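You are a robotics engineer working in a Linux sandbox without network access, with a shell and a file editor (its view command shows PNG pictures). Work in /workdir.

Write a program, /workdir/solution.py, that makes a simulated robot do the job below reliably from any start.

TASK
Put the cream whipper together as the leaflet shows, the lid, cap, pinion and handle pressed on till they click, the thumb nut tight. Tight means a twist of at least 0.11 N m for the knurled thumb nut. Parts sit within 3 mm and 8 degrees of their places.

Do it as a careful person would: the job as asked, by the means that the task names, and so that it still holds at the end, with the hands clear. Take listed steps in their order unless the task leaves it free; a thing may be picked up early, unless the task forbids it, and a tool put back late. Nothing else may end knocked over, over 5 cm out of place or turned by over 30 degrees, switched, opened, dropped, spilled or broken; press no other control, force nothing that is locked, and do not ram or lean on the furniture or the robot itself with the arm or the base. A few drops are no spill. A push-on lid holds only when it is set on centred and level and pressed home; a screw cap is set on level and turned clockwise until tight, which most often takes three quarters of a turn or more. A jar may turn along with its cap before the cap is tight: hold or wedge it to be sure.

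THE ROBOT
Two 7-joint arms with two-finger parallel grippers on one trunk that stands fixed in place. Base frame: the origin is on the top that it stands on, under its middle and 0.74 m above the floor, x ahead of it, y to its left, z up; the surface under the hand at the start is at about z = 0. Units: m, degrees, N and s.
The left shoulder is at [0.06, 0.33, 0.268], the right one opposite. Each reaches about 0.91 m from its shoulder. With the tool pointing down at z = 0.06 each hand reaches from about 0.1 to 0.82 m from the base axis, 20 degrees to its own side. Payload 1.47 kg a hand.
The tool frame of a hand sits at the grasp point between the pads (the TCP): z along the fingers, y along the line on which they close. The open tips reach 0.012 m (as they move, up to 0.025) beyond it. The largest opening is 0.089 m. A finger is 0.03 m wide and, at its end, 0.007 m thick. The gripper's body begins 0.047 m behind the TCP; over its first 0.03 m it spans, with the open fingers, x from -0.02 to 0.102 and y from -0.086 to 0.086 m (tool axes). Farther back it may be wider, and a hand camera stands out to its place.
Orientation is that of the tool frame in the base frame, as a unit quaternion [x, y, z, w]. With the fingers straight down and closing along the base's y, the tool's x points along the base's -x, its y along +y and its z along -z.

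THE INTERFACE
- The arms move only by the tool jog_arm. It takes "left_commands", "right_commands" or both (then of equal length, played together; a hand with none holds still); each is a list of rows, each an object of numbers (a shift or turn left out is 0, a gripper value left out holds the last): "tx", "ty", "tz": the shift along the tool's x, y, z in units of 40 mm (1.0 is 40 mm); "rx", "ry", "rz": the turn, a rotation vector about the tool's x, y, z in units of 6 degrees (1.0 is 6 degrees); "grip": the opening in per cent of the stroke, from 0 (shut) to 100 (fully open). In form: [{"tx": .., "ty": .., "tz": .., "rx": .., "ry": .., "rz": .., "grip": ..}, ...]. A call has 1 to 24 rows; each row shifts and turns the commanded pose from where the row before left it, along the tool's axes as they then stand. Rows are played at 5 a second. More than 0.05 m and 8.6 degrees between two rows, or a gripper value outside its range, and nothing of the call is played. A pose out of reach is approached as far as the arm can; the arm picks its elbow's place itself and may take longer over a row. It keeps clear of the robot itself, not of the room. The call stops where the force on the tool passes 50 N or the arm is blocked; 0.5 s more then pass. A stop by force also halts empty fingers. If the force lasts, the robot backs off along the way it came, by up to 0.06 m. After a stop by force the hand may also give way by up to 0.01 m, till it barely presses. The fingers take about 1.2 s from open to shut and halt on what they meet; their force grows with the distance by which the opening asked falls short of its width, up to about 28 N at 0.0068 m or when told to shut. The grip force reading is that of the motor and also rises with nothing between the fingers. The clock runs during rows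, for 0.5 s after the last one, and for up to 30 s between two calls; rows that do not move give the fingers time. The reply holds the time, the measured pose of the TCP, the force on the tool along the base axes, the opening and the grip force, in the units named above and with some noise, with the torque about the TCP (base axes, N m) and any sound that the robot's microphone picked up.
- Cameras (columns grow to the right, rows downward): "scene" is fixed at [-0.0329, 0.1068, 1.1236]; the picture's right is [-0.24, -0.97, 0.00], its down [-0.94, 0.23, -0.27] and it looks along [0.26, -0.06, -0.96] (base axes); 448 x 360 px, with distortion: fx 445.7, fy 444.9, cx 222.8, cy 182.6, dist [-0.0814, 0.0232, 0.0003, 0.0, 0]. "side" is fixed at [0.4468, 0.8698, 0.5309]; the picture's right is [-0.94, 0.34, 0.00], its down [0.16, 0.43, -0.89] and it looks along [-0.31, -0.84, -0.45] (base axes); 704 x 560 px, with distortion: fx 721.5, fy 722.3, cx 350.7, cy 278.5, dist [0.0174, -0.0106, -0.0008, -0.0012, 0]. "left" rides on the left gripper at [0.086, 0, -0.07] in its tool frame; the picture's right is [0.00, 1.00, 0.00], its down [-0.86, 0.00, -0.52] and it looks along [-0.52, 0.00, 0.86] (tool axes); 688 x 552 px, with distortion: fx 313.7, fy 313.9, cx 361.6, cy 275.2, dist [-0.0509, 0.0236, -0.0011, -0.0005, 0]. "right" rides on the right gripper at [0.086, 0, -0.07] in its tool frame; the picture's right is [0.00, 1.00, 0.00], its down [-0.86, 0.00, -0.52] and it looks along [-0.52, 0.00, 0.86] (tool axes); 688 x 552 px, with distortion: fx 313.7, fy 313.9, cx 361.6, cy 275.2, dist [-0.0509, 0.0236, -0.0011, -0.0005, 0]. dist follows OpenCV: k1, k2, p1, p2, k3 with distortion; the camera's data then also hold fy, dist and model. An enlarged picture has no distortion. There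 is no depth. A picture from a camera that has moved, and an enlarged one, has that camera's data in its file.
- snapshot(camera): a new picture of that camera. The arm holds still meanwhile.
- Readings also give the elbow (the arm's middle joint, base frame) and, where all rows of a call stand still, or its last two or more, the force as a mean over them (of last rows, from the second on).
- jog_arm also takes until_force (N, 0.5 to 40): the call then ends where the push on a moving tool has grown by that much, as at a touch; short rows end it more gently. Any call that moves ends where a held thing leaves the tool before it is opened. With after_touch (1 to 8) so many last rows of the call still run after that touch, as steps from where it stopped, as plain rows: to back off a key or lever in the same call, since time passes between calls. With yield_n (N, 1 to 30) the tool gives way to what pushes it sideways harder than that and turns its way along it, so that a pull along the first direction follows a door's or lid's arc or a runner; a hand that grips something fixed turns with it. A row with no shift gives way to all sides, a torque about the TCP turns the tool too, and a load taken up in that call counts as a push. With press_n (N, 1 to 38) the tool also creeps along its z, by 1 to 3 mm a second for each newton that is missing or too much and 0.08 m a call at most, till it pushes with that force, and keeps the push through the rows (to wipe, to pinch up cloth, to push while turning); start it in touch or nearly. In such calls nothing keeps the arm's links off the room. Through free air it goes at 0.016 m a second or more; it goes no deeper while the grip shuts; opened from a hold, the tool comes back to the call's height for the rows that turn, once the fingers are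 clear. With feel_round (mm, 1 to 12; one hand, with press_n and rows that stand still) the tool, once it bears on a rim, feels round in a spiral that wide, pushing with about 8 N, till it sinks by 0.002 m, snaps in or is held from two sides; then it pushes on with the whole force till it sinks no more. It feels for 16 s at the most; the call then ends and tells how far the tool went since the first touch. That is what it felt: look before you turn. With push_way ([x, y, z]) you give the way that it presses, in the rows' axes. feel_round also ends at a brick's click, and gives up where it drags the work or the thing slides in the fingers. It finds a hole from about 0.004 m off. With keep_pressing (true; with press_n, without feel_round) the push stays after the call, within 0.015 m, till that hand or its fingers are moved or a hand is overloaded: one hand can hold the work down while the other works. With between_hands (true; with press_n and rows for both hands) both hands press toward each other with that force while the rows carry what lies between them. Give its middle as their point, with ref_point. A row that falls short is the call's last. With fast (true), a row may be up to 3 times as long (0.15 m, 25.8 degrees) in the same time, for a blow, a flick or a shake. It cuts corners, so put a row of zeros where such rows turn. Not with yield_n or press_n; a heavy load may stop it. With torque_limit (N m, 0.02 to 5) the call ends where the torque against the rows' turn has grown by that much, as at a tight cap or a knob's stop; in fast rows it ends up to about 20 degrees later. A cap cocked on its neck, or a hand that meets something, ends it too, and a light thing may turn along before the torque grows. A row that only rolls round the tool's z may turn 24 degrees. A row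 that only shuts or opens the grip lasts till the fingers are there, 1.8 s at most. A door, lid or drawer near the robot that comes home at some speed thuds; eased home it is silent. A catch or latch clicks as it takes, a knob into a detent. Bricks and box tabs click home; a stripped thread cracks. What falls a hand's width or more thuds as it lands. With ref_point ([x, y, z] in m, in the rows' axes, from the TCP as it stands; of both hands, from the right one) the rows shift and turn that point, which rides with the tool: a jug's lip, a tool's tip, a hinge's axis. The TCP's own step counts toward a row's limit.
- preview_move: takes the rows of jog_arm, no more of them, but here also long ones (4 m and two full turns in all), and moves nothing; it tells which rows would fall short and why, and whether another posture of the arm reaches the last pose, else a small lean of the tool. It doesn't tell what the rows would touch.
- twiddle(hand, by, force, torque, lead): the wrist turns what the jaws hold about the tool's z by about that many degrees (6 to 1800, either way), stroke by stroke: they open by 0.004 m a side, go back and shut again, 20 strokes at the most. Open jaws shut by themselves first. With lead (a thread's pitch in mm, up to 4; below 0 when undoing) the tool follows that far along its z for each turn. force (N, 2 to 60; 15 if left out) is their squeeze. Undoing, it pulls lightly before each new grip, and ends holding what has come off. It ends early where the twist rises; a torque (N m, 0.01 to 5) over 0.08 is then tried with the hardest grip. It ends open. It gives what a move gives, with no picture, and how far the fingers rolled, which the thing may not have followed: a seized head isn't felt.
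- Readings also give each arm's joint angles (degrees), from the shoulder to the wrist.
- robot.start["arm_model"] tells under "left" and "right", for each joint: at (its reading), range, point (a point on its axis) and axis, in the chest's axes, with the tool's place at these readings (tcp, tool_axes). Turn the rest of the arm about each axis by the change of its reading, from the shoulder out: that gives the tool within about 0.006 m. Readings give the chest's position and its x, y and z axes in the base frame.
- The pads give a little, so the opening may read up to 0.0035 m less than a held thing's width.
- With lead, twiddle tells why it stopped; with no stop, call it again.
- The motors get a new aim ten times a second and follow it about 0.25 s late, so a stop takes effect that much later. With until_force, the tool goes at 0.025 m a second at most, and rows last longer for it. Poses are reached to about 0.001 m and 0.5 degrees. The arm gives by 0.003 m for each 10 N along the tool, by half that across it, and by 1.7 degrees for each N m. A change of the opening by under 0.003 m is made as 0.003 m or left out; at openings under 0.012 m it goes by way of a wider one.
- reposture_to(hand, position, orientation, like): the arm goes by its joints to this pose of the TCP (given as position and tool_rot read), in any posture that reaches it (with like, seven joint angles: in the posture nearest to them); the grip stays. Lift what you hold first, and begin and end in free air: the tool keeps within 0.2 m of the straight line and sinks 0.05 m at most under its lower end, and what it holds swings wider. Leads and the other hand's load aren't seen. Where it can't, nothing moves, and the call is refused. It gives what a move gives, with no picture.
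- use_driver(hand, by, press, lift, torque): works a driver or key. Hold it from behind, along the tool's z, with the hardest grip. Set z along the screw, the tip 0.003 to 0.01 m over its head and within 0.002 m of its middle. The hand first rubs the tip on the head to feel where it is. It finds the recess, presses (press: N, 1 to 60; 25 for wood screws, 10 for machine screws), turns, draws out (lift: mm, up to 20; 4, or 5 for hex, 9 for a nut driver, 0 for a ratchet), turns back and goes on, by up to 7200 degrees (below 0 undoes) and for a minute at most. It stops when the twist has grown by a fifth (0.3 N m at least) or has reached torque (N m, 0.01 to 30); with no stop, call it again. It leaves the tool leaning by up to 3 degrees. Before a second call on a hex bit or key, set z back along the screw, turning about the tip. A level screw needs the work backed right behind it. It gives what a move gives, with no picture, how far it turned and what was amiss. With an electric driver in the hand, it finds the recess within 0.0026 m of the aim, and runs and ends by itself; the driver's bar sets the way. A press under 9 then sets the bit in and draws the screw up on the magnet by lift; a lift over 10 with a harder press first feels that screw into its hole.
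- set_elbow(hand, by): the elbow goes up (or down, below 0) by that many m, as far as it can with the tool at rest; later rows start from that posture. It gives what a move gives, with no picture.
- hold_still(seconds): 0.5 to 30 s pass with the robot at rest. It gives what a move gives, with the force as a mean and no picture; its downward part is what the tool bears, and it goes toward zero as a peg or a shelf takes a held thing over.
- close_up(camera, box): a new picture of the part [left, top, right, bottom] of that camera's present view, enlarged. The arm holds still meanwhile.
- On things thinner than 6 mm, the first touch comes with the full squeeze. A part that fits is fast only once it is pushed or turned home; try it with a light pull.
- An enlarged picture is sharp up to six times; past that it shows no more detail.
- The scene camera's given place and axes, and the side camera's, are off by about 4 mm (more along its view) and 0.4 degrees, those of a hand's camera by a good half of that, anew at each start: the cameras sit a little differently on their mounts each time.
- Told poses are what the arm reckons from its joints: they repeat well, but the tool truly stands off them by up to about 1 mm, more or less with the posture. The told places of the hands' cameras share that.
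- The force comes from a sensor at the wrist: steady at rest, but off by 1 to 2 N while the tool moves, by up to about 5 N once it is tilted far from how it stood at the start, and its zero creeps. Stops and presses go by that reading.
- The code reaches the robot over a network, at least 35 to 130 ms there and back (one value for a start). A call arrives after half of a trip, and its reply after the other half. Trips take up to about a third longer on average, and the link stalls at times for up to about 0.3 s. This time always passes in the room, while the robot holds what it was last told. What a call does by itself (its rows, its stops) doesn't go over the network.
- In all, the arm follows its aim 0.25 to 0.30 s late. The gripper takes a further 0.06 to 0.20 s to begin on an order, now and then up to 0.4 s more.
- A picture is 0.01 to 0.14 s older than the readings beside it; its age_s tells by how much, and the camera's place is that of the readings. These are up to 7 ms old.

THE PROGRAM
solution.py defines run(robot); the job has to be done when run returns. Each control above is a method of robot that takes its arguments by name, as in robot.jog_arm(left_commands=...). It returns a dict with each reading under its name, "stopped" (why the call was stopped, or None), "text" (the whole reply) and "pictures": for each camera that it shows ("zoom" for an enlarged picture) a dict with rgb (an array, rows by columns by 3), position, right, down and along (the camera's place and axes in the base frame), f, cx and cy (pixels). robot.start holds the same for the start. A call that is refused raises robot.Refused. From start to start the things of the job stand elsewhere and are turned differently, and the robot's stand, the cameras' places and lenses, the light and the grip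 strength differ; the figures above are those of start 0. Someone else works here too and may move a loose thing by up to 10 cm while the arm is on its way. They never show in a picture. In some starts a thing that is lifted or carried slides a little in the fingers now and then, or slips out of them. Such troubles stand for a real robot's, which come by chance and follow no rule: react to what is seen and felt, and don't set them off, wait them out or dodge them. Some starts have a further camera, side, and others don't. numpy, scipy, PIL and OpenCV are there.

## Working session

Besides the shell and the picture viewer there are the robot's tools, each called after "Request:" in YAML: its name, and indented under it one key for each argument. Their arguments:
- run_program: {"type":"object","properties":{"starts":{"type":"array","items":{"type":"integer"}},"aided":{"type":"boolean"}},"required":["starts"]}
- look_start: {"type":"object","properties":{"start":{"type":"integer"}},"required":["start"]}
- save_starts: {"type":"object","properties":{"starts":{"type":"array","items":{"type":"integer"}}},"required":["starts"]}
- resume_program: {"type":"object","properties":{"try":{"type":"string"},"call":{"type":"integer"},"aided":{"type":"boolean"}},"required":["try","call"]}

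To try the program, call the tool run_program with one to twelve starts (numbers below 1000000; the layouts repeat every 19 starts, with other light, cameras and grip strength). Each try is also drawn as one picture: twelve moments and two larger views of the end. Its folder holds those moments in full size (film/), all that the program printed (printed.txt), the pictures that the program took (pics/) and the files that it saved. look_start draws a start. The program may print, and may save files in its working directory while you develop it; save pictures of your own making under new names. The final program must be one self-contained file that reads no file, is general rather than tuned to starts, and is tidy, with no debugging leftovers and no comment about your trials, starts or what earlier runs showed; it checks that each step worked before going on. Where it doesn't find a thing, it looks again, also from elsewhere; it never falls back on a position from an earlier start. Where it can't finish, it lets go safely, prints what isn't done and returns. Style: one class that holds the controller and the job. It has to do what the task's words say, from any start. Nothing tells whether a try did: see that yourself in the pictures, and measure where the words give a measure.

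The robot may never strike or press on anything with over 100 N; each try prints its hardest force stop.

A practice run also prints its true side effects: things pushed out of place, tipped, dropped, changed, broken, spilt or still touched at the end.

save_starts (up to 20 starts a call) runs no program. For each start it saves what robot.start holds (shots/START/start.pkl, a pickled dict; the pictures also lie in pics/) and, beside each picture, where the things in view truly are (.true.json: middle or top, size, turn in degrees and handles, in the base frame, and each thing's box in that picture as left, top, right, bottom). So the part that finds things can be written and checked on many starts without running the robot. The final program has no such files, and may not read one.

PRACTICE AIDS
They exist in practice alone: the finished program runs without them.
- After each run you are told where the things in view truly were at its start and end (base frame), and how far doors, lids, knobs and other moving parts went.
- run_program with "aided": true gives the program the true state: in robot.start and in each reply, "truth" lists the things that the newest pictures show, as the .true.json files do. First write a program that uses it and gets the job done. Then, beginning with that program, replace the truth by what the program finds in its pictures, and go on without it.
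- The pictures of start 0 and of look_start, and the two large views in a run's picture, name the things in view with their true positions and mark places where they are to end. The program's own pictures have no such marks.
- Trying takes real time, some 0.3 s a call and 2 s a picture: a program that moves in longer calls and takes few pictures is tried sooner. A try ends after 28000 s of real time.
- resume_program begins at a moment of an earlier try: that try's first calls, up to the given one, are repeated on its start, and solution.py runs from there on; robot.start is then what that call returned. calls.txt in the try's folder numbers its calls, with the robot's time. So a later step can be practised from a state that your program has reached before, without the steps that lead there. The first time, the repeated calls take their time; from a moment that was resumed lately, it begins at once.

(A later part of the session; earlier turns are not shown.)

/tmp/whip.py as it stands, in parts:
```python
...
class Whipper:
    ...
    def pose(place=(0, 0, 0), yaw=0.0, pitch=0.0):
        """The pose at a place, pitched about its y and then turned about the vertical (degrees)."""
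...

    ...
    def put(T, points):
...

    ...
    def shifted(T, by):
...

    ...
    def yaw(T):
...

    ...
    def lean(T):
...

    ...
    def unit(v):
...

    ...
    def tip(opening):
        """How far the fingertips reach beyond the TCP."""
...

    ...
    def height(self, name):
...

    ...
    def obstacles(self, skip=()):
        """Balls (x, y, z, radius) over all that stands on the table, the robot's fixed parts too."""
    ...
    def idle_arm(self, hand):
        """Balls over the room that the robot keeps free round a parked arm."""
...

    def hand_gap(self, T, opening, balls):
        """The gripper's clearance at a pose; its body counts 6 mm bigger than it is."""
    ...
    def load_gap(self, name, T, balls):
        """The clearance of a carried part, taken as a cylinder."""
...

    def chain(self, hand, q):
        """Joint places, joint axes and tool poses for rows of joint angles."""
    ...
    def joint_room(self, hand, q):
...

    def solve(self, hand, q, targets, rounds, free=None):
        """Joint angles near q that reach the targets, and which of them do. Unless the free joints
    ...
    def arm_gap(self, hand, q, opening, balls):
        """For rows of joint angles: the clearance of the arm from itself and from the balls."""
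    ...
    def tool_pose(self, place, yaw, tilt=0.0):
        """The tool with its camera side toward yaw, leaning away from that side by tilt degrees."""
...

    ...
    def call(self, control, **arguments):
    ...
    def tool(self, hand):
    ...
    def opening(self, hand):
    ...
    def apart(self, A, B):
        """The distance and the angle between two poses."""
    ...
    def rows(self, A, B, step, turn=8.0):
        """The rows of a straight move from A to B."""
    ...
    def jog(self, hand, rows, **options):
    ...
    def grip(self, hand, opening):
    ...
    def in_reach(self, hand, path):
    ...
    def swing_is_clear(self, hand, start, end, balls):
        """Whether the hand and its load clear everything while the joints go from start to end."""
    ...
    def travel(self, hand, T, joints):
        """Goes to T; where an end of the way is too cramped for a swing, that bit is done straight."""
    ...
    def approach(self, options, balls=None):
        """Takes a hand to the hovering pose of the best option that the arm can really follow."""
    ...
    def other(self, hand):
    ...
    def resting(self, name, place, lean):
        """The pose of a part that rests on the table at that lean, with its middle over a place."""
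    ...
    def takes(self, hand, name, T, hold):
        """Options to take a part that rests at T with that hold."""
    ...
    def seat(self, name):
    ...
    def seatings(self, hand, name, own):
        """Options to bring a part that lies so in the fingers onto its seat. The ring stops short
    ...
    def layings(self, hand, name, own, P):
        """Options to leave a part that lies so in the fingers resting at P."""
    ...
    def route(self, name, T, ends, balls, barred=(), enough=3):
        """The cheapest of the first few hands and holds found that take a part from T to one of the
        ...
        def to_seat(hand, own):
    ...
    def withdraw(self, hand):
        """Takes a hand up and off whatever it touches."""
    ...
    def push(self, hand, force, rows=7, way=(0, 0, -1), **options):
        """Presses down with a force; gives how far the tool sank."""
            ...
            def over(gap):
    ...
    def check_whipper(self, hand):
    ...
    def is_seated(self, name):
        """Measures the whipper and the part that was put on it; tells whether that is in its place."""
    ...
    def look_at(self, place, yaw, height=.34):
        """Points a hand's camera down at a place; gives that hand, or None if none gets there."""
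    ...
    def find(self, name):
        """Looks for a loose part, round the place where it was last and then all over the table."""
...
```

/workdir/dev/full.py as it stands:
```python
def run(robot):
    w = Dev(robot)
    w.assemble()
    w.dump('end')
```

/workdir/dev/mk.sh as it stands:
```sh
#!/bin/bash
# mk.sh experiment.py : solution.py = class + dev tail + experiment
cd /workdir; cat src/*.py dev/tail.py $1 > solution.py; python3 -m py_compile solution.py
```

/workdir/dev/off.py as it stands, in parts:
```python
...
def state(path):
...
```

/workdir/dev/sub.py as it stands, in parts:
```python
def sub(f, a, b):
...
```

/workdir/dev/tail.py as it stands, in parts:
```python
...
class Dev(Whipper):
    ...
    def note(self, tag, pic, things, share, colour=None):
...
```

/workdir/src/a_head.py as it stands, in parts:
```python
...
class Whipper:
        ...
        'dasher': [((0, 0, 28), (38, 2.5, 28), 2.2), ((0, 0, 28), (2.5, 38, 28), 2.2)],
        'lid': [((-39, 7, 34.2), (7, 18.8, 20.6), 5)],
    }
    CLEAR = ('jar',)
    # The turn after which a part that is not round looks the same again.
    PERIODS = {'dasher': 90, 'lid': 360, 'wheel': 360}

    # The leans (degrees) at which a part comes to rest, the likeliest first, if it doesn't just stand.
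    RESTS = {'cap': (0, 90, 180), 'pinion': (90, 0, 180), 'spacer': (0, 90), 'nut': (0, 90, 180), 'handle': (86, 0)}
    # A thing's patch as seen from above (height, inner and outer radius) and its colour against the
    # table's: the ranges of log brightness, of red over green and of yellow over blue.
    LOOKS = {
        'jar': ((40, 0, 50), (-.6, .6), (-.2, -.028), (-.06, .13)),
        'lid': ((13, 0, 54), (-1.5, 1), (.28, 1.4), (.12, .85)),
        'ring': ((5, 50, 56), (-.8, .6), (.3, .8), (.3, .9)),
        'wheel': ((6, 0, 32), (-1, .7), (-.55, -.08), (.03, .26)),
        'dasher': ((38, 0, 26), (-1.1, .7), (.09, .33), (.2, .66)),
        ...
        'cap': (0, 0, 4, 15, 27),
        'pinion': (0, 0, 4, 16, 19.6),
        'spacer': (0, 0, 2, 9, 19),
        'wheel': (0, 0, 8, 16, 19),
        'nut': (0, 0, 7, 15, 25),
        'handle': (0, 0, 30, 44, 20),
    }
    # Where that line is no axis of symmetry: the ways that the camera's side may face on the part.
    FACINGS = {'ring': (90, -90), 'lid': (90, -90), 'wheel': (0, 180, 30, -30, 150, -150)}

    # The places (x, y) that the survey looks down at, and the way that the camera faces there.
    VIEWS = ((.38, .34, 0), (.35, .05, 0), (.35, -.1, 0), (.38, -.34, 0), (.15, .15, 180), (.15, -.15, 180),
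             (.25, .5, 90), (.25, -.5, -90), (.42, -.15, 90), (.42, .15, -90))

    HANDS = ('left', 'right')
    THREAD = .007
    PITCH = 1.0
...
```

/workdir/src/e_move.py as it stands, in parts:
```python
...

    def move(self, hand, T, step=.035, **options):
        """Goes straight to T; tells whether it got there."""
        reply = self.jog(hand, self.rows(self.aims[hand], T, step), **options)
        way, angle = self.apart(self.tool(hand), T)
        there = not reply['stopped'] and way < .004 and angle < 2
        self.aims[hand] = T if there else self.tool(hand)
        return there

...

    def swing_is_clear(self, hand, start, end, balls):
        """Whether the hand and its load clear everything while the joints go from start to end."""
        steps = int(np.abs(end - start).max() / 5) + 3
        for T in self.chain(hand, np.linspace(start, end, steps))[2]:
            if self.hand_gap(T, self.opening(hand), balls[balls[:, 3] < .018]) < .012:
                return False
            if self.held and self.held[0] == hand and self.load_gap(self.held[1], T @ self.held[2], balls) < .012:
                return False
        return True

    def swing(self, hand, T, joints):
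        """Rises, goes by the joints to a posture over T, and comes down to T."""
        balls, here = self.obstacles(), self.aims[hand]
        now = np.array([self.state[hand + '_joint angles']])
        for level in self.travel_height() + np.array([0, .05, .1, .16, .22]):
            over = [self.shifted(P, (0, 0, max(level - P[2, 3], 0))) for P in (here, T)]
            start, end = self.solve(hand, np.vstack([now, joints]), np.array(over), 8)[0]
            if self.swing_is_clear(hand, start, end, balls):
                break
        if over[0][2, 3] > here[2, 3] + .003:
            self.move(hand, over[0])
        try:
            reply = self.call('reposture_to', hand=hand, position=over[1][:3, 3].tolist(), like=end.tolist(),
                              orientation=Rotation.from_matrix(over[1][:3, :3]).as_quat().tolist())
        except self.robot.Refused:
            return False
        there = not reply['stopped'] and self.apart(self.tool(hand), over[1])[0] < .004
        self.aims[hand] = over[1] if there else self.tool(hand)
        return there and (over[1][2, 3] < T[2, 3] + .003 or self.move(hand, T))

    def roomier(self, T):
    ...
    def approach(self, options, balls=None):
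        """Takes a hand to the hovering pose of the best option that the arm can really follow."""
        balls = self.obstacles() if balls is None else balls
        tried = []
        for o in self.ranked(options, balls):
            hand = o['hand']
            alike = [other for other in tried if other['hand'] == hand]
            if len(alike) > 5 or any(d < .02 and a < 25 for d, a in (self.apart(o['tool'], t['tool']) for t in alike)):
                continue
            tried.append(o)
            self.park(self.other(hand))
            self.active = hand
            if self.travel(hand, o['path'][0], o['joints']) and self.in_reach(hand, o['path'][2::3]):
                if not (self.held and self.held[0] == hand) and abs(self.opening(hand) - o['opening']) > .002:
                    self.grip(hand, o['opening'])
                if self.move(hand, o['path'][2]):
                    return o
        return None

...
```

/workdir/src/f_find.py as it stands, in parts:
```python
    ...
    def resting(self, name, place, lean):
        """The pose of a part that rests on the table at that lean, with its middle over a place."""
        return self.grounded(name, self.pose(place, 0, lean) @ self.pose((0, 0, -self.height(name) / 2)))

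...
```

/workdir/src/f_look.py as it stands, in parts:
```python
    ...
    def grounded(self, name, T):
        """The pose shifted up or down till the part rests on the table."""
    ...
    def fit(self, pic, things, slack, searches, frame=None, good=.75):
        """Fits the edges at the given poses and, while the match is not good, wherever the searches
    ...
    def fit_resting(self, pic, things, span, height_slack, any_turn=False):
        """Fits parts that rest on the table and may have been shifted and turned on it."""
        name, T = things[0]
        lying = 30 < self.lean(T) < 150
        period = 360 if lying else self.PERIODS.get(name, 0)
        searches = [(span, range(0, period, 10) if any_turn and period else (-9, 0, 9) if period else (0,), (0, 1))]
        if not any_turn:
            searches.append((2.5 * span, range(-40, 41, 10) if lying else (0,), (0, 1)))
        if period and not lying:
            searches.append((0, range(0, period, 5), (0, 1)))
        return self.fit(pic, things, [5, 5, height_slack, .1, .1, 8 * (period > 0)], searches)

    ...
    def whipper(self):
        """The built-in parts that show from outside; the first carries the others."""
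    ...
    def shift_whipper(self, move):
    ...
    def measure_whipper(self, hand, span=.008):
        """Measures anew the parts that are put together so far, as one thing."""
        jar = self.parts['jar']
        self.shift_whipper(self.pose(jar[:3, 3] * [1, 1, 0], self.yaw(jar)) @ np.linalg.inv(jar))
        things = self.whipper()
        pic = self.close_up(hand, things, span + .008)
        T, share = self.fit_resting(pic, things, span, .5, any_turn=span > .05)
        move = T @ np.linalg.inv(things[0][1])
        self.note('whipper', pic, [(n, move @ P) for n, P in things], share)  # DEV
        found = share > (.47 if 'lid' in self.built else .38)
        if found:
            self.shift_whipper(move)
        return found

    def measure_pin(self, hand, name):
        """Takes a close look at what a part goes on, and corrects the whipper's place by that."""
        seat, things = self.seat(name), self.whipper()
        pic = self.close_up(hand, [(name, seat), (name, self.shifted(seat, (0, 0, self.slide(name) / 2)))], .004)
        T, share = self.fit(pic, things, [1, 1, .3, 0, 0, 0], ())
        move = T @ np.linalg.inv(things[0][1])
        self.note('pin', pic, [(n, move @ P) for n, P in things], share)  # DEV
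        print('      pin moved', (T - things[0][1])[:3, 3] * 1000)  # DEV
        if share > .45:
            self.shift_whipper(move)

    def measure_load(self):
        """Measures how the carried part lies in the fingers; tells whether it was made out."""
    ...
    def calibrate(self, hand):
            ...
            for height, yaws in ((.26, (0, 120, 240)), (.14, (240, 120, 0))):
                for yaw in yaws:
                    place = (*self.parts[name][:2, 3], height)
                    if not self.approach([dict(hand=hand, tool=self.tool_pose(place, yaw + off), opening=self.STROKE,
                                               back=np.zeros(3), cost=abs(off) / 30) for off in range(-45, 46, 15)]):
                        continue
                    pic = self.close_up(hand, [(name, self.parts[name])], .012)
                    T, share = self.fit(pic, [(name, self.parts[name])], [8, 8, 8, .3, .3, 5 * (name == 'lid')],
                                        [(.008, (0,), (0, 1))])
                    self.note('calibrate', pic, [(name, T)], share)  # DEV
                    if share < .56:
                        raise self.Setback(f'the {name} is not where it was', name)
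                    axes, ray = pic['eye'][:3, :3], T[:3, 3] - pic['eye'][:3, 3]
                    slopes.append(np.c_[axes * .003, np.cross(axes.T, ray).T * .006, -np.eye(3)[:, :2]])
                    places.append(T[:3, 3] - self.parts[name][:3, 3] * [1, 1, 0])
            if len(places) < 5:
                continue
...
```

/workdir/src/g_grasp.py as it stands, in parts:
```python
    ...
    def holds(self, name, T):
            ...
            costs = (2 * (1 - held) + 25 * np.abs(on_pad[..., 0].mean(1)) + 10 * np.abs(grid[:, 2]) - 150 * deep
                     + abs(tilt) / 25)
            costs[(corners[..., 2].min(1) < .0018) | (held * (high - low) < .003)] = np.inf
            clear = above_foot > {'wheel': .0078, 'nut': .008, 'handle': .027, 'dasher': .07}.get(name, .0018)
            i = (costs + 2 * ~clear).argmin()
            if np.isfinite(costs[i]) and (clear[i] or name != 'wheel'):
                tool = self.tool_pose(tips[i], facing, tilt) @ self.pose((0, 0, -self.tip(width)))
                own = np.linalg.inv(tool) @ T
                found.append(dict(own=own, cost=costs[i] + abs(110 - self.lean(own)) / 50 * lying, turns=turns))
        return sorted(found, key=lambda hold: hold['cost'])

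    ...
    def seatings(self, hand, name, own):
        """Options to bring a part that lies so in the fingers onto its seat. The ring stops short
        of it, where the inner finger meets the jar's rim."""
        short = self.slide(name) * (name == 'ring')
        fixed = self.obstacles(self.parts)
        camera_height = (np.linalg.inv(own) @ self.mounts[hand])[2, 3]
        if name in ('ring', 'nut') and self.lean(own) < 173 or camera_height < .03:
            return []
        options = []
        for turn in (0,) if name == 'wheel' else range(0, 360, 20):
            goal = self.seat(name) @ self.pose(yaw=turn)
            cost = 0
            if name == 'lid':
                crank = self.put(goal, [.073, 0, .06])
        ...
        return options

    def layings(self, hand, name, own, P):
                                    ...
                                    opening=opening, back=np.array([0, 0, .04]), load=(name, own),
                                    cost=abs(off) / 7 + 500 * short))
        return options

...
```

```bash
cd /workdir; cp -r src dev/src_025; cat dev/sub.py; cat > /tmp/ed.py <<'EOF'
from sub import sub
# tables
sub('a_head', """RESTS = {'cap': (0, 90, 180), 'pinion': (90, 0, 180), 'spacer': (0, 90), 'nut': (0, 90, 180), 'handle': (86, 0)}""",
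"""RESTS = {'dasher': (0, 90), 'cap': (0, 90, 180), 'pinion': (90, 0, 180), 'spacer': (0, 90),
             'nut': (0, 90, 180), 'handle': (86, 0)}""")
sub('a_head', "'wheel': (0, 180, 30, -30, 150, -150)", "'wheel': (0, 180, 10, -10, 170, -170)")
sub('f_find', """        \"\"\"The pose of a part that rests on the table at that lean, with its middle over a place.\"\"\"
        return self.grounded(name, self.pose(place, 0, lean) @ self.pose((0, 0, -self.height(name) / 2)))""",
"""        \"\"\"The pose of a part that rests on the table at that lean, with its bulk over a place.\"\"\"
        bulk = self.skins[name][:, 2].mean()
        return self.grounded(name, self.pose(place, 0, lean) @ self.pose((0, 0, -bulk), 45))""")
# moving
sub('e_move', """    def move(self, hand, T, step=.035, **options):
        \"\"\"Goes straight to T; tells whether it got there.\"\"\"
        reply = self.jog(hand, self.rows(self.aims[hand], T, step), **options)
        way, angle""", """    def move(self, hand, T, step=.035, via=(), **options):
        \"\"\"Goes to T in straight lines; tells whether it got there.\"\"\"
        poses = [self.aims[hand], *via, T]
        reply = self.jog(hand, [row for A, B in zip(poses, poses[1:]) for row in self.rows(A, B, step)], **options)
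        way, angle""")
sub('e_move', """    def swing_is_clear(self, hand, start, end, balls):
        \"\"\"Whether the hand and its load clear everything while the joints go from start to end.\"\"\"
        steps = int(np.abs(end - start).max() / 5) + 3
        for T in self.chain(hand, np.linspace(start, end, steps))[2]:
            if self.hand_gap(T, self.opening(hand), balls[balls[:, 3] < .018]) < .012:
                return False
            if self.held and self.held[0] == hand and self.load_gap(self.held[1], T @ self.held[2], balls) < .012:
                return False
        return True
""", """    def carries(self, hand):
        return bool(self.held) and self.held[0] == hand

    def is_clear(self, hand, T, balls):
        \"\"\"Whether a hand and its load have room to pass through a pose.\"\"\"
        if self.carries(hand):
            name, P = self.held[1], T @ self.held[2]
            if self.load_gap(name, P, balls) < .015 or self.put(P, self.skins[name])[:, 2].min() < .032:
                return False
        return self.hand_gap(T, self.opening(hand), balls[balls[:, 3] < .018]) > .012

    def low_path(self, hand, T, long_way, bow, balls):
        \"\"\"Poses from where a hand is to over T, each no higher than it has to be. They turn the
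        short or the long way round, and bow out toward the middle of the table.\"\"\"
        here = self.aims[hand]
        *_, z, w = Rotation.from_matrix(T[:3, :3] @ here[:3, :3].T).as_quat()
        turn = (2 * np.degrees(np.arctan2(z, w)) + 180) % 360 - 180
        turn -= 360 * np.sign(turn) * long_way
        tilt = Rotation.from_matrix((np.linalg.inv(here) @ self.pose(yaw=-turn) @ T)[:3, :3]).as_rotvec()
        way, angle = self.apart(here, T)
        aside = self.unit(np.array([.4, 0]) - (here + T)[:2, 3] / 2) * bow
        path = []
        for k in np.linspace(0, 1, int(min(max(way / .03, angle / 12, abs(turn) / 12), 18)) + 2):
            place = (1 - k) * here[:2, 3] + k * T[:2, 3] + np.sin(k * np.pi) * aside
            P = self.pose((*place, min(here[2, 3], T[2, 3])), k * turn)
            P[:3, :3] = P[:3, :3] @ here[:3, :3] @ Rotation.from_rotvec(k * tilt).as_matrix()
            while not self.is_clear(hand, P, balls) and P[2, 3] < .5:
                P[2, 3] += .015
            path.append(P)
        levels = np.pad([P[2, 3] for P in path], 1)
        return [self.shifted(P, (0, 0, levels[i:i + 3].max() - P[2, 3])) for i, P in enumerate(path)]

    def can_follow(self, hand, path, balls):
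        \"\"\"Whether the arm gets along a path from its present posture, clear of everything.\"\"\"
        q = np.array([self.state[hand + '_joint angles']])
        for T in path:
            q, reached = self.solve(hand, q, T, 6)
            if not reached[0] or self.joint_room(hand, q).min() < 2 or self.arm_gap(hand, q, self.opening(hand), balls)[0] < 0:
                return False
        return self.in_reach(hand, path)

    def carry(self, hand, T, end):
        \"\"\"Takes a load to T low over the table, if the arm can do that and then go on to end.\"\"\"
        balls = np.vstack([self.obstacles(), self.idle_arm(self.other(hand))])
        for bow, long_way in itertools.product((0, .08), (False, True)):
            path = self.low_path(hand, T, long_way, bow, balls)
            if path[0][2, 3] < .45 and self.can_follow(hand, [*path, T, end], balls):
                print('  carry', bow, long_way, np.array([P[2, 3] for P in path]))  # DEV
                return self.move(hand, T, .03, path)
        return False

    def reposture(self, hand, T, joints):
        try:
            reply = self.call('reposture_to', hand=hand, position=T[:3, 3].tolist(), like=joints.tolist(),
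                              orientation=Rotation.from_matrix(T[:3, :3]).as_quat().tolist())
        except self.robot.Refused:
            return False
        there = not reply['stopped'] and self.apart(self.tool(hand), T)[0] < .004
        self.aims[hand] = T if there else self.tool(hand)
        return there
""")
sub('e_move', """        \"\"\"Rises, goes by the joints to a posture over T, and comes down to T.\"\"\"""",
"""        \"\"\"Rises, goes by the joints to a posture over T (in three legs if the arc is wide), and
        comes down to T.\"\"\"""")
sub('e_move', """            if self.swing_is_clear(hand, start, end, balls):
                break
        if over[0][2, 3] > here[2, 3] + .003:
            self.move(hand, over[0])
        try:
            reply = self.call('reposture_to', hand=hand, position=over[1][:3, 3].tolist(), like=end.tolist(),
                              orientation=Rotation.from_matrix(over[1][:3, :3]).as_quat().tolist())
        except self.robot.Refused:
            return False
        there = not reply['stopped'] and self.apart(self.tool(hand), over[1])[0] < .004
        self.aims[hand] = over[1] if there else self.tool(hand)
        return there and (over[1][2, 3] < T[2, 3] + .003 or self.move(hand, T))
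""", """            q = np.linspace(start, end, 3 * int(np.abs(end - start).max() / 15) + 4)
            arc = self.chain(hand, q)[2]
            if all(self.is_clear(hand, P, balls) for P in arc):
                break
        if over[0][2, 3] > here[2, 3] + .003:
            self.move(hand, over[0])
        places, arc[-1] = arc[:, :3, 3], over[1]
        off = np.linalg.norm(places[:, None] - np.linspace(places[0], places[-1], 30), axis=-1).min(1)
        wide = off.max() > .17 or places[:, 2].min() < min(places[[0, -1], 2]) - .04
        leg = len(q) // 3 if wide else len(q) - 1
        return (all(self.reposture(hand, P, angles) for P, angles in zip(arc[leg::leg], q[leg::leg]))
                and (over[1][2, 3] < T[2, 3] + .003 or self.move(hand, T)))
""")
sub('e_move', """            if self.travel(hand, o['path'][0], o['joints']) and self.in_reach(hand, o['path'][2::3]):
                if not (self.held and self.held[0] == hand) and abs""", """            if self.carries(hand) and self.carry(hand, o['path'][2], o['tool']):
                return o
            if self.travel(hand, o['path'][0], o['joints']) and self.in_reach(hand, o['path'][2::3]):
                if not self.carries(hand) and abs""")
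# grasps
sub('g_grasp', "cost=costs[i] + abs(110 - self.lean(own)) / 50 * lying, turns", "cost=costs[i], turns")
sub('g_grasp', """        camera_height = (np.linalg.inv(own) @ self.mounts[hand])[2, 3]
        if name in ('ring', 'nut') and self.lean(own) < 173 or camera_height < .03:
""", """        if self.lean(own) < (173 if name in ('ring', 'nut') else 154):
""")
sub('g_grasp', "cost=abs(off) / 7 + 500 * short))", "cost=abs(off) / 7 + 500 * short + lean / 45))")
# measuring
sub('f_look', """        if period and not lying:
""", """        if period and not lying and (any_turn or name not in self.built):
""")
sub('f_look', """        if found:
            self.shift_whipper(move)
        return found
""", """        if found:
            self.shift_whipper(move)
            if 'wheel' in self.built:
                self.fit_crank(pic)
        return found

    def fit_crank(self, pic):
        \"\"\"Finds how the wheel, with the handle if that is on, is turned on its stud.\"\"\"
        things = [(name, T) for name, T in self.whipper() if name in ('wheel', 'handle')]
        T, share = self.fit(pic, things, [.5, .5, .3, 0, 0, 6], [(0, range(0, 360, 5), (0, 1))])
        self.note('crank', pic, [('wheel', T)], share)  # DEV
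        if share > .47:
            move = self.pose(things[0][1][:3, 3], self.yaw(T)) @ np.linalg.inv(things[0][1])
            self.parts.update({name: move @ self.parts[name] for name in self.parts.keys() & {'wheel', 'handle'}
                               if name in (*self.built, self.placed)})
""")
sub('f_look', """                                        [(.008, (0,), (0, 1))])""", """                                        [(.008, (0,), (0, 1)), (.008, (0,), (0, 2)), (.008, (0,), (1, 2))], good=.8)""")
EOF
PYTHONPATH=dev python3 /tmp/ed.py && grep -n "def calibrate" -A32 src/f_look.py | tail -18
```

```text
def sub(f, a, b):
    f='/workdir/'+f; s=open(f).read(); assert s.count(a)==1, (f, a, s.count(a)); open(f,'w').write(s.replace(a,b))Traceback (most recent call last):
  File "/tmp/ed.py", line 3, in <module>
    sub('a_head', """RESTS = {'cap': (0, 90, 180), 'pinion': (90, 0, 180), 'spacer': (0, 90), 'nut': (0, 90, 180), 'handle': (86, 0)}""",
    ~~~^^^^^^^^^^^^^^^^^^^^^^^^^^^^^^^^^^^^^^^^^^^^^^^^^^^^^^^^^^^^^^^^^^^^^^^^^^^^^^^^^^^^^^^^^^^^^^^^^^^^^^^^^^^^^^^^^^^^^^^^^^^^^^^^^^
    """RESTS = {'dasher': (0, 90), 'cap': (0, 90, 180), 'pinion': (90, 0, 180), 'spacer': (0, 90),
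    ^^^^^^^^^^^^^^^^^^^^^^^^^^^^^^^^^^^^^^^^^^^^^^^^^^^^^^^^^^^^^^^^^^^^^^^^^^^^^^^^^^^^^^^^^^^^^^
                 'nut': (0, 90, 180), 'handle': (86, 0)}""")
                 ^^^^^^^^^^^^^^^^^^^^^^^^^^^^^^^^^^^^^^^^^^^
  File "/workdir/dev/sub.py", line 2, in sub
    f='/workdir/'+f; s=open(f).read(); assert s.count(a)==1, (f, a, s.count(a)); open(f,'w').write(s.replace(a,b))
                       ~~~~^^^
FileNotFoundError: [Errno 2] No such file or directory: '/workdir/a_head'
```

```bash
cd /workdir; cat > dev/sub.py <<'EOF'
def sub(f, a, b):
    f='/workdir/'+(f if '/' in f else f'src/{f}.py'); s=open(f).read(); assert s.count(a)==1, (f, a, s.count(a)); open(f,'w').write(s.replace(a,b))
EOF
PYTHONPATH=dev python3 /tmp/ed.py; cat > /tmp/ed2.py <<'EOF'
from sub import sub
sub('f_look', """            if 'wheel' in self.built:
                self.fit_crank(pic)
        return found
""", """            self.fit_crank(pic)
        return found

    def crank(self):
        \"\"\"The wheel and the handle, as far as they are on.\"\"\"
        return [(name, self.parts[name]) for name in ('wheel', 'handle') if name in (*self.built, self.placed)]
""")
sub('f_look', """        \"\"\"Finds how the wheel, with the handle if that is on, is turned on its stud.\"\"\"
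        things = [(name, T) for name, T in self.whipper() if name in ('wheel', 'handle')]
        T, share = self.fit(pic, things, [.5, .5, .3, 0, 0, 6], [(0, range(0, 360, 5), (0, 1))])
        self.note('crank', pic, [('wheel', T)], share)  # DEV
        if share > .47:
            move = self.pose(things[0][1][:3, 3], self.yaw(T)) @ np.linalg.inv(things[0][1])
            self.parts.update({name: move @ self.parts[name] for name in self.parts.keys() & {'wheel', 'handle'}
                               if name in (*self.built, self.placed)})
""", """        \"\"\"Finds how the crank is turned on its stud.\"\"\"
        things = self.crank()
        if things:
            T, share = self.fit(pic, things, [.5, .5, .3, 0, 0, 6], [(0, range(0, 360, 5), (0, 1))])
            move = self.pose(things[0][1][:3, 3], self.yaw(T)) @ np.linalg.inv(things[0][1])
            self.note('crank', pic, [(name, move @ P) for name, P in things], share)  # DEV
            if share > .45:
                self.parts.update({name: move @ P for name, P in things})
""")
sub('f_look', """            if len(places) < 5:
                continue
            A, b = np.vstack(slopes), -np.hstack(places)
            x = np.linalg.solve(A.T @ A + np.eye(8) * .0002 ** 2, A.T @ b)
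            print('calibration', hand, x[:3] * 3, np.degrees(x[3:6] * .006), ((A @ x - b) * 1000).round(2))  # DEV
            if np.abs(A @ x - b).max() < .001:
                correction = self.pose(x[:3] * .003)
                correction[:3, :3] = Rotation.from_rotvec(x[3:6] * .006).as_matrix()
                self.corrections[hand] = self.corrections[hand] @ correction
                return
""", """            while len(places) > 4:
                A, b = np.vstack(slopes), -np.hstack(places)
                x = np.linalg.solve(A.T @ A + np.eye(8) * .0002 ** 2, A.T @ b)
                misses = np.abs(A @ x - b)
                print('calibration', hand, x[:3] * 3, np.degrees(x[3:6] * .006), ((A @ x - b) * 1000).round(2))  # DEV
                if misses.max() < .001:
                    correction = self.pose(x[:3] * .003)
                    correction[:3, :3] = Rotation.from_rotvec(x[3:6] * .006).as_matrix()
                    self.corrections[hand] = self.corrections[hand] @ correction
                    return
                del slopes[misses.argmax() // 3], places[misses.argmax() // 3]
""")
sub('h_handle', """            if not self.fast:
                self.push(hand, force, yield_n=2)""", """            if not self.fast and self.tool(hand)[2, 3] > T[2, 3] - .004:
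                self.push(hand, force, yield_n=2)""")
sub('h_handle', """    def is_seated(self, name):
        \"\"\"Measures the whipper and the part that was put on it; tells whether that is in its place.\"\"\"
        hand = self.active
""", """    def set_crank(self):
        \"\"\"Turns the wheel, by closing the fingers on its pin or handle, till that points outward.\"\"\"
        level, width = (.038, .021) if len(self.crank()) > 1 else (.012, .007)
        for _ in range(7):
            off = self.yaw(np.linalg.inv(self.seat('wheel')) @ self.parts['wheel'])
            print('  crank off', off)  # DEV
            if abs(off) < 5:
                return
            goal = self.parts['wheel'] @ self.pose(yaw=-np.clip(off, -30, 30))
            place = self.put(goal, [.029, 0, level + self.tip(width)])
            o = self.approach([dict(hand=hand, tool=self.tool_pose(place, self.yaw(goal) + side + turn), cost=abs(turn) / 20,
                                    opening=width + .038, back=np.array([0, 0, .05]))
                               for hand in self.HANDS for side in (0, 180) for turn in (0, 20, -20)])
            if not o:
                break
            if self.move(o['hand'], o['tool'], step=.004, until_force=4):
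                self.grip(o['hand'], width)
                self.grip(o['hand'], width + .014)
            self.withdraw(o['hand'])
            self.check_whipper(o['hand'])
        print('The crank does not point outward.')

    def height_on_pin(self, name):
        \"\"\"Measures the whipper and the part that was put on it. Gives how high that stands over its
        seat, without bound if it isn't upright on its pin.\"\"\"
        hand = self.active
""")
sub('h_handle', """        searches = [(.003, (0,), (0, 1))] + [(0, range(0, 90, 5), (0, 1))] * (name == 'dasher')
""", """        searches = [(.003, (0,), (0, 1)), (.009, (0,), (0, 2))] + [(0, range(0, 90, 5), (0, 1))] * (name == 'dasher')
""")
sub('h_handle', """        seated = share > .52 and self.apart(T, goal)[0] < .0027 and self.lean(T) < 4
        if seated:
            self.parts[name] = self.pose(goal[:3, 3], self.yaw(T))
        return seated
""", """        off = (T - goal)[:3, 3]
        if share < .52 or np.hypot(*off[:2]) > .0027 or self.lean(T) > 4:
            return np.inf
        if name == 'dasher':
            self.parts[name] = self.pose(goal[:3, 3], self.yaw(T))
        return abs(off[2])
""")
sub('i_job', """    def find_whipper(self):""", """    def find_on_pin(self, name):
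        \"\"\"Looks whether a part that was lost over its seat has stayed there.\"\"\"
        self.placed, last = None, self.parts.get(name)
        if last is None or self.STEPS.get(name, 'x')[0] not in self.built:
            return False
        place = self.seat(name)[:3, 3]
        if np.hypot(*(last[:2, 3] - place[:2])) < .02 and self.look_at(place, 0, .28):
            self.parts[name], self.placed = self.pose(place, self.yaw(last)), name
            if np.isinf(self.height_on_pin(name)):
                self.placed = None
        return bool(self.placed)

    def find_whipper(self):""")
sub('i_job', """        elif lost:
            self.placed = None
            self.find(lost)
""", """        elif lost and not self.find_on_pin(lost):
            self.find(lost)
""")
sub('i_job', """            seated = self.is_seated(name)
            if seated and (self.fast or not to_fasten):
""", """            seated = self.height_on_pin(name) < .0025
            if seated and (self.fast or not to_fasten):
                if name in ('wheel', 'handle'):
                    self.set_crank()
""")
sub('i_job', """        if last is None or self.STEPS.get(name, 'x')[0] not in self.built:
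            return False
""", """        if last is None or self.STEPS[name][0] not in self.built:
            return False
""")
EOF
PYTHONPATH=dev python3 /tmp/ed2.py; export OMP_NUM_THREADS=1 OPENBLAS_NUM_THREADS=1; cd dev; time python3 t_plan.py "range(19)" 2>&1 | cut -c1-330
```

```text
layout 1 | das l20/20 5s | rin l0/0 s14.0 2s | lid l0/0 1s | cap l0/0 1s | pin r20>(0.32,-0.12,L0) l10/10 4s | spa r0/0 2s | whe r50>(0.22,-0.12,L0) l0/0 3s | nut l0/0 1s | han r0>(0.24,-0.12,L86) r60/26 2s
layout 0 | das l10/10 2s | rin l10>(0.30,0.34,L0) r0/0 s14.0 10s | lid r0/0 1s | cap l0/0 1s | pin FAIL 18s | spa r20/20 5s | whe l0/0 0s | nut r0/0 1s | han l50>(0.22,-0.08,L86) r60/26 4s
layout 2 | das l10/10 4s | rin l0/0 s14.0 3s | lid l0/0 1s | cap l10/10 1s | pin l60>(0.40,-0.22,L0) l10/10 3s | spa l0/0 1s | whe r20>(0.24,-0.02,L0) l0/0 2s | nut l0/0 1s | han l20>(0.22,-0.02,L86) l60/26 4s
layout 3 | das r0/0 2s | rin l0/0 s14.0 2s | lid l0/0 0s | cap r0/0 1s | pin r20>(0.36,-0.20,L0) r10/10 5s | spa r0/0 2s | whe r0/0 0s | nut r0/0 1s | han l20>(0.38,-0.08,L86) r60/26 3s
layout 4 | das l0/0 1s | rin l0/0 s14.0 2s | lid l0/0 1s | cap l10/10 2s | pin FAIL 13s | spa r0/0 3s | whe l0/0 0s | nut l0/0 1s | han l20>(0.24,-0.06,L0) l0/0 3s
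layout 5 | das r0/0 1s | rin l0/0 s14.0 2s | lid r0/0 1s | cap r0/0 1s | pin FAIL 12s | spa l0/0 3s | whe r30>(0.22,-0.12,L0) l0/0 5s | nut r0/0 1s | han r0>(0.24,-0.06,L86) l60/26 4s
layout 6 | das l0/0 1s | rin l0/0 s14.0 3s | lid l0/0 1s | cap l20/20 4s | pin l20>(0.38,0.32,L0) l10/10 4s | spa r0/0 2s | whe r10/10 1s | nut l0/0 1s | han r20>(0.22,0.10,L0) r0/0 3s
layout 7 | das r0/0 2s | rin l0/0 s14.0 2s | lid r0/0 0s | cap r0/0 2s | pin l20>(0.32,-0.08,L0) l10/10 5s | spa r0/0 2s | whe r0/0 0s | nut l0/0 1s | han l60/26 0s
layout 8 | das l0/0 1s | rin l0/0 s14.0 2s | lid l0/0 1s | cap r0/0 1s | pin l55>(0.44,-0.14,L0) l10/10 4s | spa r0/0 2s | whe r0/0 0s | nut l0/0 1s | han l20>(0.46,-0.18,L0) r0/0 3s
layout 10 | das r0/0 1s | rin l0/0 s14.0 3s | lid r0/0 1s | cap r0/0 2s | pin r20>(0.22,0.12,L0) r10/10 6s | spa l10/10 4s | whe r20/20 2s | nut l0/0 1s | han l40>(0.38,0.10,L0) l0/0 3s
layout 9 | das l20/20 5s | rin r0/0 s14.0 2s | lid l0/0 1s | cap r0/0 1s | pin FAIL 16s | spa r0/0 2s | whe r20/20 2s | nut r0/0 1s | han r10>(0.20,0.16,L86) l60/26 4s
layout 11 | das r0/0 2s | rin r0/0 s14.0 3s | lid l0/0 0s | cap l0/0 1s | pin r20>(0.28,0.24,L0) r10/10 4s | spa r0/0 2s | whe r0/0 0s | nut l0/0 1s | han r60/26 0s
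layout 12 | das r0/0 1s | rin l0/0 s14.0 2s | lid r0/0 0s | cap l0/0 1s | pin r20>(0.20,0.14,L0) r10/10 4s | spa l0/0 3s | whe r10/10 1s | nut r0/0 1s | han l40>(0.20,-0.14,L0) l0/0 3s
layout 13 | das l0/0 2s | rin l0/0 s14.0 2s | lid r0/0 0s | cap l0/0 1s | pin r20>(0.40,-0.16,L0) l10/10 4s | spa l0/0 2s | whe r0/0 0s | nut r0/0 1s | han r40>(0.34,0.06,L0) l0/0 4s
layout 14 | das l0/0 1s | rin r0/0 s14.0 3s | lid l0/0 1s | cap r0/0 1s | pin l55>(0.24,-0.18,L0) l10/10 4s | spa l0/0 2s | whe r0/0 0s | nut r0/0 1s | han l60/26 0s
layout 15 | das r0/0 1s | rin l0/0 s14.0 2s | lid l0/0 1s | cap l0/0 1s | pin r20>(0.34,0.24,L0) r10/10 3s | spa r0/0 2s | whe r20/20 1s | nut r0/0 1s | han l20>(0.20,0.14,L0) r0/0 3s
layout 17 | das r0/0 2s | rin l0/0 s14.0 2s | lid r0/0 0s | cap r10/10 3s | pin l20>(0.26,-0.12,L0) l10/10 4s | spa r0/0 2s | whe r0/0 0s | nut l40>(0.30,-0.12,L0) l0/0 4s | han l60/26 0s
layout 16 | das r0/0 2s | rin l0/0 s14.0 2s | lid r0/0 0s | cap r0/0 2s | pin FAIL 18s | spa r0/0 2s | whe r10/10 1s | nut r0/0 1s | han r60/26 1s
layout 18 | das r0/0 1s | rin l0/0 s14.0 2s | lid l0/0 1s | cap l0/0 1s | pin l20>(0.40,-0.14,L0) r10/10 3s | spa l0/0 2s | whe r20/20 2s | nut l0/0 1s | han l60/26 1s
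real	3m29.573s
user	6m41.503s
sys	0m1.292s
```

```bash
cd /workdir; cat > /tmp/ed.py <<'EOF'
from sub import sub
sub('g_grasp', """        def to_seat(hand, own):
            return self.seatings(hand, name, own)

        direct = self.route(name, T, to_seat, balls, barred)
        if direct:
            return direct, None
""", """        def route(start, end, enough=3):
            return self.route(name, start, end, balls, barred, enough)

        direct = route(T, None)
        if direct:
            return direct, None
""")
sub('g_grasp', """                    P = self.pose(place, yaw) @ self.resting(name, (0, 0, 0), rest)
                    way = self.route(name, T, lambda hand, own: self.layings(hand, name, own, P), balls, barred)
                    if way and self.route(name, P, to_seat, balls, barred, enough=1):
                        return way, P
""", """                    P = self.pose(place, yaw) @ self.resting(name, (0, 0, 0), rest)
                    way = route(P, self.pose(place) if rest else None, 1) and route(T, P)
                    if way:
                        return way, P
""")
sub('g_grasp', """    def route(self, name, T, ends, balls, barred=(), enough=3):
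        \"\"\"The cheapest of the first few hands and holds found that take a part from T to one of the
        options that ends gives.\"\"\"
""", """    def route(self, name, T, P, balls, barred, enough):
        \"\"\"The cheapest of the first few hands and holds found that take a part from T to rest at P
        or, without P, to its seat.\"\"\"
""")
sub('g_grasp', """                stages, cost = [ends(hand, hold['own']), self.takes(hand, name, T, hold)], hold['cost']
                for options in sorted(stages, key=len):
""", """                own, cost = hold['own'], hold['cost']
                ends = self.seatings(hand, name, own) if P is None else self.layings(hand, name, own, P)
                for options in sorted([ends, self.takes(hand, name, T, hold)], key=len):
""")
sub('g_grasp', "self.apart(hold['own'], own)[1] < 15 for h, own in barred", "self.apart(hold['own'], bad)[1] < 15 for h, bad in barred")
EOF
PYTHONPATH=dev python3 /tmp/ed.py; export OMP_NUM_THREADS=1 OPENBLAS_NUM_THREADS=1; cd dev; time python3 t_plan.py "(0,4,5,9,16,7)" 2>&1 | sed -E 's/\| das.*\| pin/pin/' | cut -c1-330; cd ..; dev/mk.sh dev/full.py
```

```text
layout 4 pin r0>(0.37,-0.10,L90) l55>(0.36,-0.10,L0) r10/10 12s | spa r0/0 3s | whe l0/0 0s | nut l0/0 1s | han l20>(0.24,-0.06,L0) l0/0 3s
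layout 0 pin l10>(0.31,-0.18,L90) l20>(0.30,-0.18,L0) l10/10 11s | spa r20/20 5s | whe l0/0 0s | nut r0/0 1s | han l55>(0.24,-0.10,L86) l20>(0.22,-0.10,L0) l0/0 10s
layout 5 pin r0>(0.39,-0.26,L90) l20>(0.38,-0.26,L0) r10/10 13s | spa l0/0 3s | whe r30>(0.22,-0.12,L0) l0/0 5s | nut r0/0 1s | han r0>(0.26,-0.04,L86) l30>(0.24,-0.04,L0) r0/0 11s
layout 9 pin r20>(0.21,0.14,L90) l55>(0.20,0.14,L0) r10/10 12s | spa r0/0 2s | whe r20/20 2s | nut r0/0 1s | han r10>(0.22,0.14,L86) l40>(0.20,0.14,L0) r0/0 10s
layout 16 pin l10>(0.39,0.18,L90) r20>(0.38,0.18,L0) r10/10 13s | spa r0/0 3s | whe r10/10 1s | nut r0/0 1s | han r60/26 1s
layout 7 pin l20>(0.32,-0.08,L0) l10/10 6s | spa r0/0 3s | whe r0/0 0s | nut l0/0 1s | han l60/26 1s
real	1m34.780s
user	2m57.532s
sys	0m0.745s
```

Request:
run_program:
  starts: [44,45,46,49,51,54]
  aided: true

```text
start 44: the program ran to its end; ended at 1018 s after 740 calls; force stops 0; side effects: none; picture: runs/027_start44/film.png
truly, at the start (base frame, m): whipper jar middle [0.363, -0.069, 0.055], turned -165.0 degrees; wooden dasher middle [0.35, 0.146, 0.062], turned -98.0 degrees; rubber sealing ring middle [0.209, 0.47, 0.004], turned -44.0 degrees; black spacer middle [0.259, 0.196, 0.005], turned 165.0 degrees; crank wheel middle [0.223, -0.409, 0.012], turned 125.0 degrees; whipper lid middle [0.181, -0.011, 0.028], turned 162.0 degrees; strainer cap middle [0.222, -0.279, 0.009], turned -55.0 degrees; brass pinion middle [0.481, 0.351, 0.01], turned -159.0 degrees; knurled thumb nut middle [0.241, -0.164, 0.008], turned 168.0 degrees; crank handle middle [0.159, 0.114, 0.009], turned -168.0 degrees; whipper leaflet middle [0.58, -0.042, 0.133], turned -84.0 degrees
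truly, at the end (base frame, m): whipper jar middle [0.362, -0.069, 0.055], turned -166.0 degrees; wooden dasher middle [0.362, -0.069, 0.071], turned 124.0 degrees; rubber sealing ring middle [0.361, -0.07, 0.098], turned 156.0 degrees; black spacer middle [0.318, -0.056, 0.121], turned 123.0 degrees; crank wheel middle [0.318, -0.056, 0.137], turned 164.0 degrees; whipper lid middle [0.362, -0.069, 0.13], turned 164.0 degrees; strainer cap middle [0.383, -0.038, 0.125], turned 43.0 degrees; brass pinion middle [0.362, -0.069, 0.131], turned 166.0 degrees; knurled thumb nut middle [0.318, -0.056, 0.151], turned -5.0 degrees; crank handle middle [0.293, -0.06, 0.009], turned -48.0 degrees

start 45: the program ran to its end; ended at 753 s after 543 calls; force stops 0; side effects: none; picture: runs/027_start45/film.png
truly, at the start (base frame, m): whipper jar middle [0.237, 0.138, 0.055], turned 66.0 degrees; wooden dasher middle [0.415, 0.139, 0.062], turned 79.0 degrees; rubber sealing ring middle [0.439, 0.37, 0.004], turned -76.0 degrees; black spacer middle [0.458, 0.008, 0.005], turned -3.0 degrees; crank wheel middle [0.3, -0.333, 0.012], turned -108.0 degrees; whipper lid middle [0.287, -0.096, 0.028], turned 93.0 degrees; strainer cap middle [0.398, -0.116, 0.009], turned 158.0 degrees; brass pinion middle [0.257, 0.298, 0.01], turned -14.0 degrees; knurled thumb nut middle [0.228, -0.218, 0.008], turned -37.0 degrees; crank handle middle [0.378, 0.516, 0.009], turned 16.0 degrees; whipper leaflet middle [0.672, 0.252, 0.133], turned -100.0 degrees
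truly, at the end (base frame, m): whipper jar middle [0.237, 0.137, 0.055], turned 66.0 degrees; wooden dasher middle [0.237, 0.137, 0.071], turned -163.0 degrees; rubber sealing ring middle [0.237, 0.137, 0.098], turned -155.0 degrees; crank wheel middle [0.263, 0.099, 0.137], turned -56.0 degrees; whipper lid middle [0.237, 0.137, 0.13], turned -55.0 degrees; strainer cap middle [0.2, 0.126, 0.125], turned 158.0 degrees; brass pinion middle [0.237, 0.137, 0.131], turned 18.0 degrees; knurled thumb nut middle [0.213, -0.148, 0.008], turned 156.0 degrees; crank handle middle [0.378, 0.516, 0.009], turned 16.0 degrees

start 46: the program ran to its end; ended at 1112 s after 790 calls; force stops 0; side effects: none; picture: runs/027_start46/film.png
truly, at the start (base frame, m): whipper jar middle [0.284, -0.005, 0.055], turned -44.0 degrees; wooden dasher middle [0.398, 0.198, 0.062], turned -161.0 degrees; rubber sealing ring middle [0.45, 0.383, 0.004], turned -99.0 degrees; black spacer middle [0.493, -0.295, 0.005], turned -62.0 degrees; crank wheel middle [0.367, -0.367, 0.012], turned 160.0 degrees; whipper lid middle [0.333, -0.195, 0.028], turned -14.0 degrees; strainer cap middle [0.485, -0.028, 0.009], turned 151.0 degrees; brass pinion middle [0.225, 0.259, 0.01], turned 97.0 degrees; knurled thumb nut middle [0.208, -0.186, 0.008], turned 2.0 degrees; crank handle middle [0.247, 0.155, 0.009], turned 133.0 degrees; whipper leaflet middle [0.66, 0.184, 0.133], turned -93.0 degrees; cream pancheon middle [0.682, -0.41, 0.04], turned -90.0 degrees
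truly, at the end (base frame, m): whipper jar middle [0.284, -0.005, 0.055], turned -44.0 degrees; wooden dasher middle [0.285, -0.006, 0.071], turned -85.0 degrees; rubber sealing ring middle [0.328, 0.08, 0.047], turned -47.0 degrees; black spacer middle [0.493, -0.295, 0.005], turned -62.0 degrees; crank wheel middle [0.367, -0.367, 0.012], turned 160.0 degrees; whipper lid middle [0.333, -0.195, 0.028], turned -14.0 degrees; strainer cap middle [0.485, -0.028, 0.009], turned 151.0 degrees; brass pinion middle [0.225, 0.259, 0.01], turned 97.0 degrees; knurled thumb nut middle [0.208, -0.186, 0.008], turned 2.0 degrees; crank handle middle [0.247, 0.155, 0.009], turned 133.0 degrees

start 49: the program ran to its end; ended at 800 s after 459 calls; force stops 0; side effects: none; picture: runs/027_start49/film.png
truly, at the start (base frame, m): whipper jar middle [0.127, 0.057, 0.055], turned 170.0 degrees; wooden dasher middle [0.302, 0.174, 0.062], turned -94.0 degrees; rubber sealing ring middle [0.227, 0.322, 0.004], turned 72.0 degrees; black spacer middle [0.369, 0.085, 0.005], turned -170.0 degrees; crank wheel middle [0.408, -0.354, 0.012], turned 144.0 degrees; whipper lid middle [0.38, -0.192, 0.028], turned -13.0 degrees; strainer cap middle [0.281, -0.282, 0.009], turned 177.0 degrees; brass pinion middle [0.095, -0.121, 0.01], turned 34.0 degrees; knurled thumb nut middle [0.235, -0.178, 0.008], turned -82.0 degrees; crank handle middle [0.402, -0.032, 0.009], turned -105.0 degrees; whipper leaflet middle [0.625, -0.114, 0.133], turned -90.0 degrees
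truly, at the end (base frame, m): whipper jar middle [0.132, 0.067, 0.055], turned 163.0 degrees; wooden dasher middle [0.132, 0.067, 0.071], turned -152.0 degrees; rubber sealing ring middle [0.132, 0.068, 0.098], turned 145.0 degrees; black spacer middle [0.168, 0.095, 0.121], turned -157.0 degrees; crank wheel middle [0.168, 0.095, 0.137], turned 37.0 degrees; whipper lid middle [0.132, 0.067, 0.13], turned 38.0 degrees; strainer cap middle [0.144, 0.032, 0.125], turned 50.0 degrees; brass pinion middle [0.132, 0.067, 0.131], turned 178.0 degrees; knurled thumb nut middle [0.168, 0.096, 0.151], turned -41.0 degrees; crank handle middle [0.189, 0.112, 0.158], turned -154.0 degrees

start 51: the program ran to its end; ended at 405 s after 271 calls; force stops 0; side effects: none; picture: runs/027_start51/film.png
truly, at the start (base frame, m): whipper jar middle [0.184, -0.095, 0.055], turned 29.0 degrees; wooden dasher middle [0.424, 0.165, 0.062], turned 171.0 degrees; rubber sealing ring middle [0.344, 0.402, 0.004], turned 111.0 degrees; black spacer middle [0.421, 0.018, 0.005], turned 18.0 degrees; crank wheel middle [0.256, -0.454, 0.012], turned -152.0 degrees; whipper lid middle [0.394, -0.263, 0.028], turned 10.0 degrees; strainer cap middle [0.39, -0.156, 0.009], turned 37.0 degrees; brass pinion middle [0.312, 0.094, 0.01], turned 141.0 degrees; knurled thumb nut middle [0.39, -0.365, 0.008], turned -112.0 degrees; crank handle middle [0.236, 0.115, 0.009], turned 33.0 degrees; cream pancheon middle [0.682, -0.56, 0.04], turned -90.0 degrees; whipper leaflet middle [0.668, -0.079, 0.133], turned -73.0 degrees
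truly, at the end (base frame, m): whipper jar middle [0.184, -0.095, 0.055], turned 29.0 degrees; wooden dasher middle [0.184, -0.094, 0.071], turned -47.0 degrees; rubber sealing ring middle [0.183, -0.095, 0.098], turned 31.0 degrees; black spacer middle [0.421, 0.018, 0.005], turned 18.0 degrees; crank wheel middle [0.256, -0.454, 0.012], turned -152.0 degrees; whipper lid middle [0.184, -0.095, 0.13], turned -35.0 degrees; strainer cap middle [0.153, -0.118, 0.125], turned 78.0 degrees; brass pinion middle [0.232, 0.091, 0.01], turned 68.0 degrees; knurled thumb nut middle [0.39, -0.365, 0.008], turned -112.0 degrees; crank handle middle [0.465, 0.209, 0.009], turned -96.0 degrees

start 54: the program ran to its end; ended at 917 s after 509 calls; force stops 0; side effects: none; picture: runs/027_start54/film.png
truly, at the start (base frame, m): whipper jar middle [0.135, 0.048, 0.055], turned -18.0 degrees; wooden dasher middle [0.45, 0.205, 0.062], turned -40.0 degrees; rubber sealing ring middle [0.377, 0.48, 0.004], turned -129.0 degrees; black spacer middle [0.397, -0.046, 0.005], turned 88.0 degrees; crank wheel middle [0.118, -0.161, 0.012], turned 44.0 degrees; whipper lid middle [0.393, -0.201, 0.028], turned -155.0 degrees; strainer cap middle [0.299, -0.063, 0.009], turned -174.0 degrees; brass pinion middle [0.184, 0.157, 0.01], turned -87.0 degrees; knurled thumb nut middle [0.358, -0.344, 0.008], turned 11.0 degrees; crank handle middle [0.273, 0.045, 0.009], turned -17.0 degrees; whipper leaflet middle [0.687, 0.097, 0.133], turned -82.0 degrees
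truly, at the end (base frame, m): whipper jar middle [0.137, 0.043, 0.055], turned -22.0 degrees; wooden dasher middle [0.137, 0.044, 0.071], turned -59.0 degrees; rubber sealing ring middle [0.137, 0.043, 0.098], turned 127.0 degrees; black spacer middle [0.179, 0.06, 0.121], turned 5.0 degrees; crank wheel middle [0.179, 0.06, 0.137], turned 22.0 degrees; whipper lid middle [0.137, 0.043, 0.13], turned 21.0 degrees; strainer cap middle [0.138, 0.006, 0.125], turned -77.0 degrees; brass pinion middle [0.137, 0.044, 0.131], turned 136.0 degrees; knurled thumb nut middle [0.18, 0.06, 0.151], turned -168.0 degrees; crank handle middle [0.204, 0.07, 0.158], turned -71.0 degrees
```

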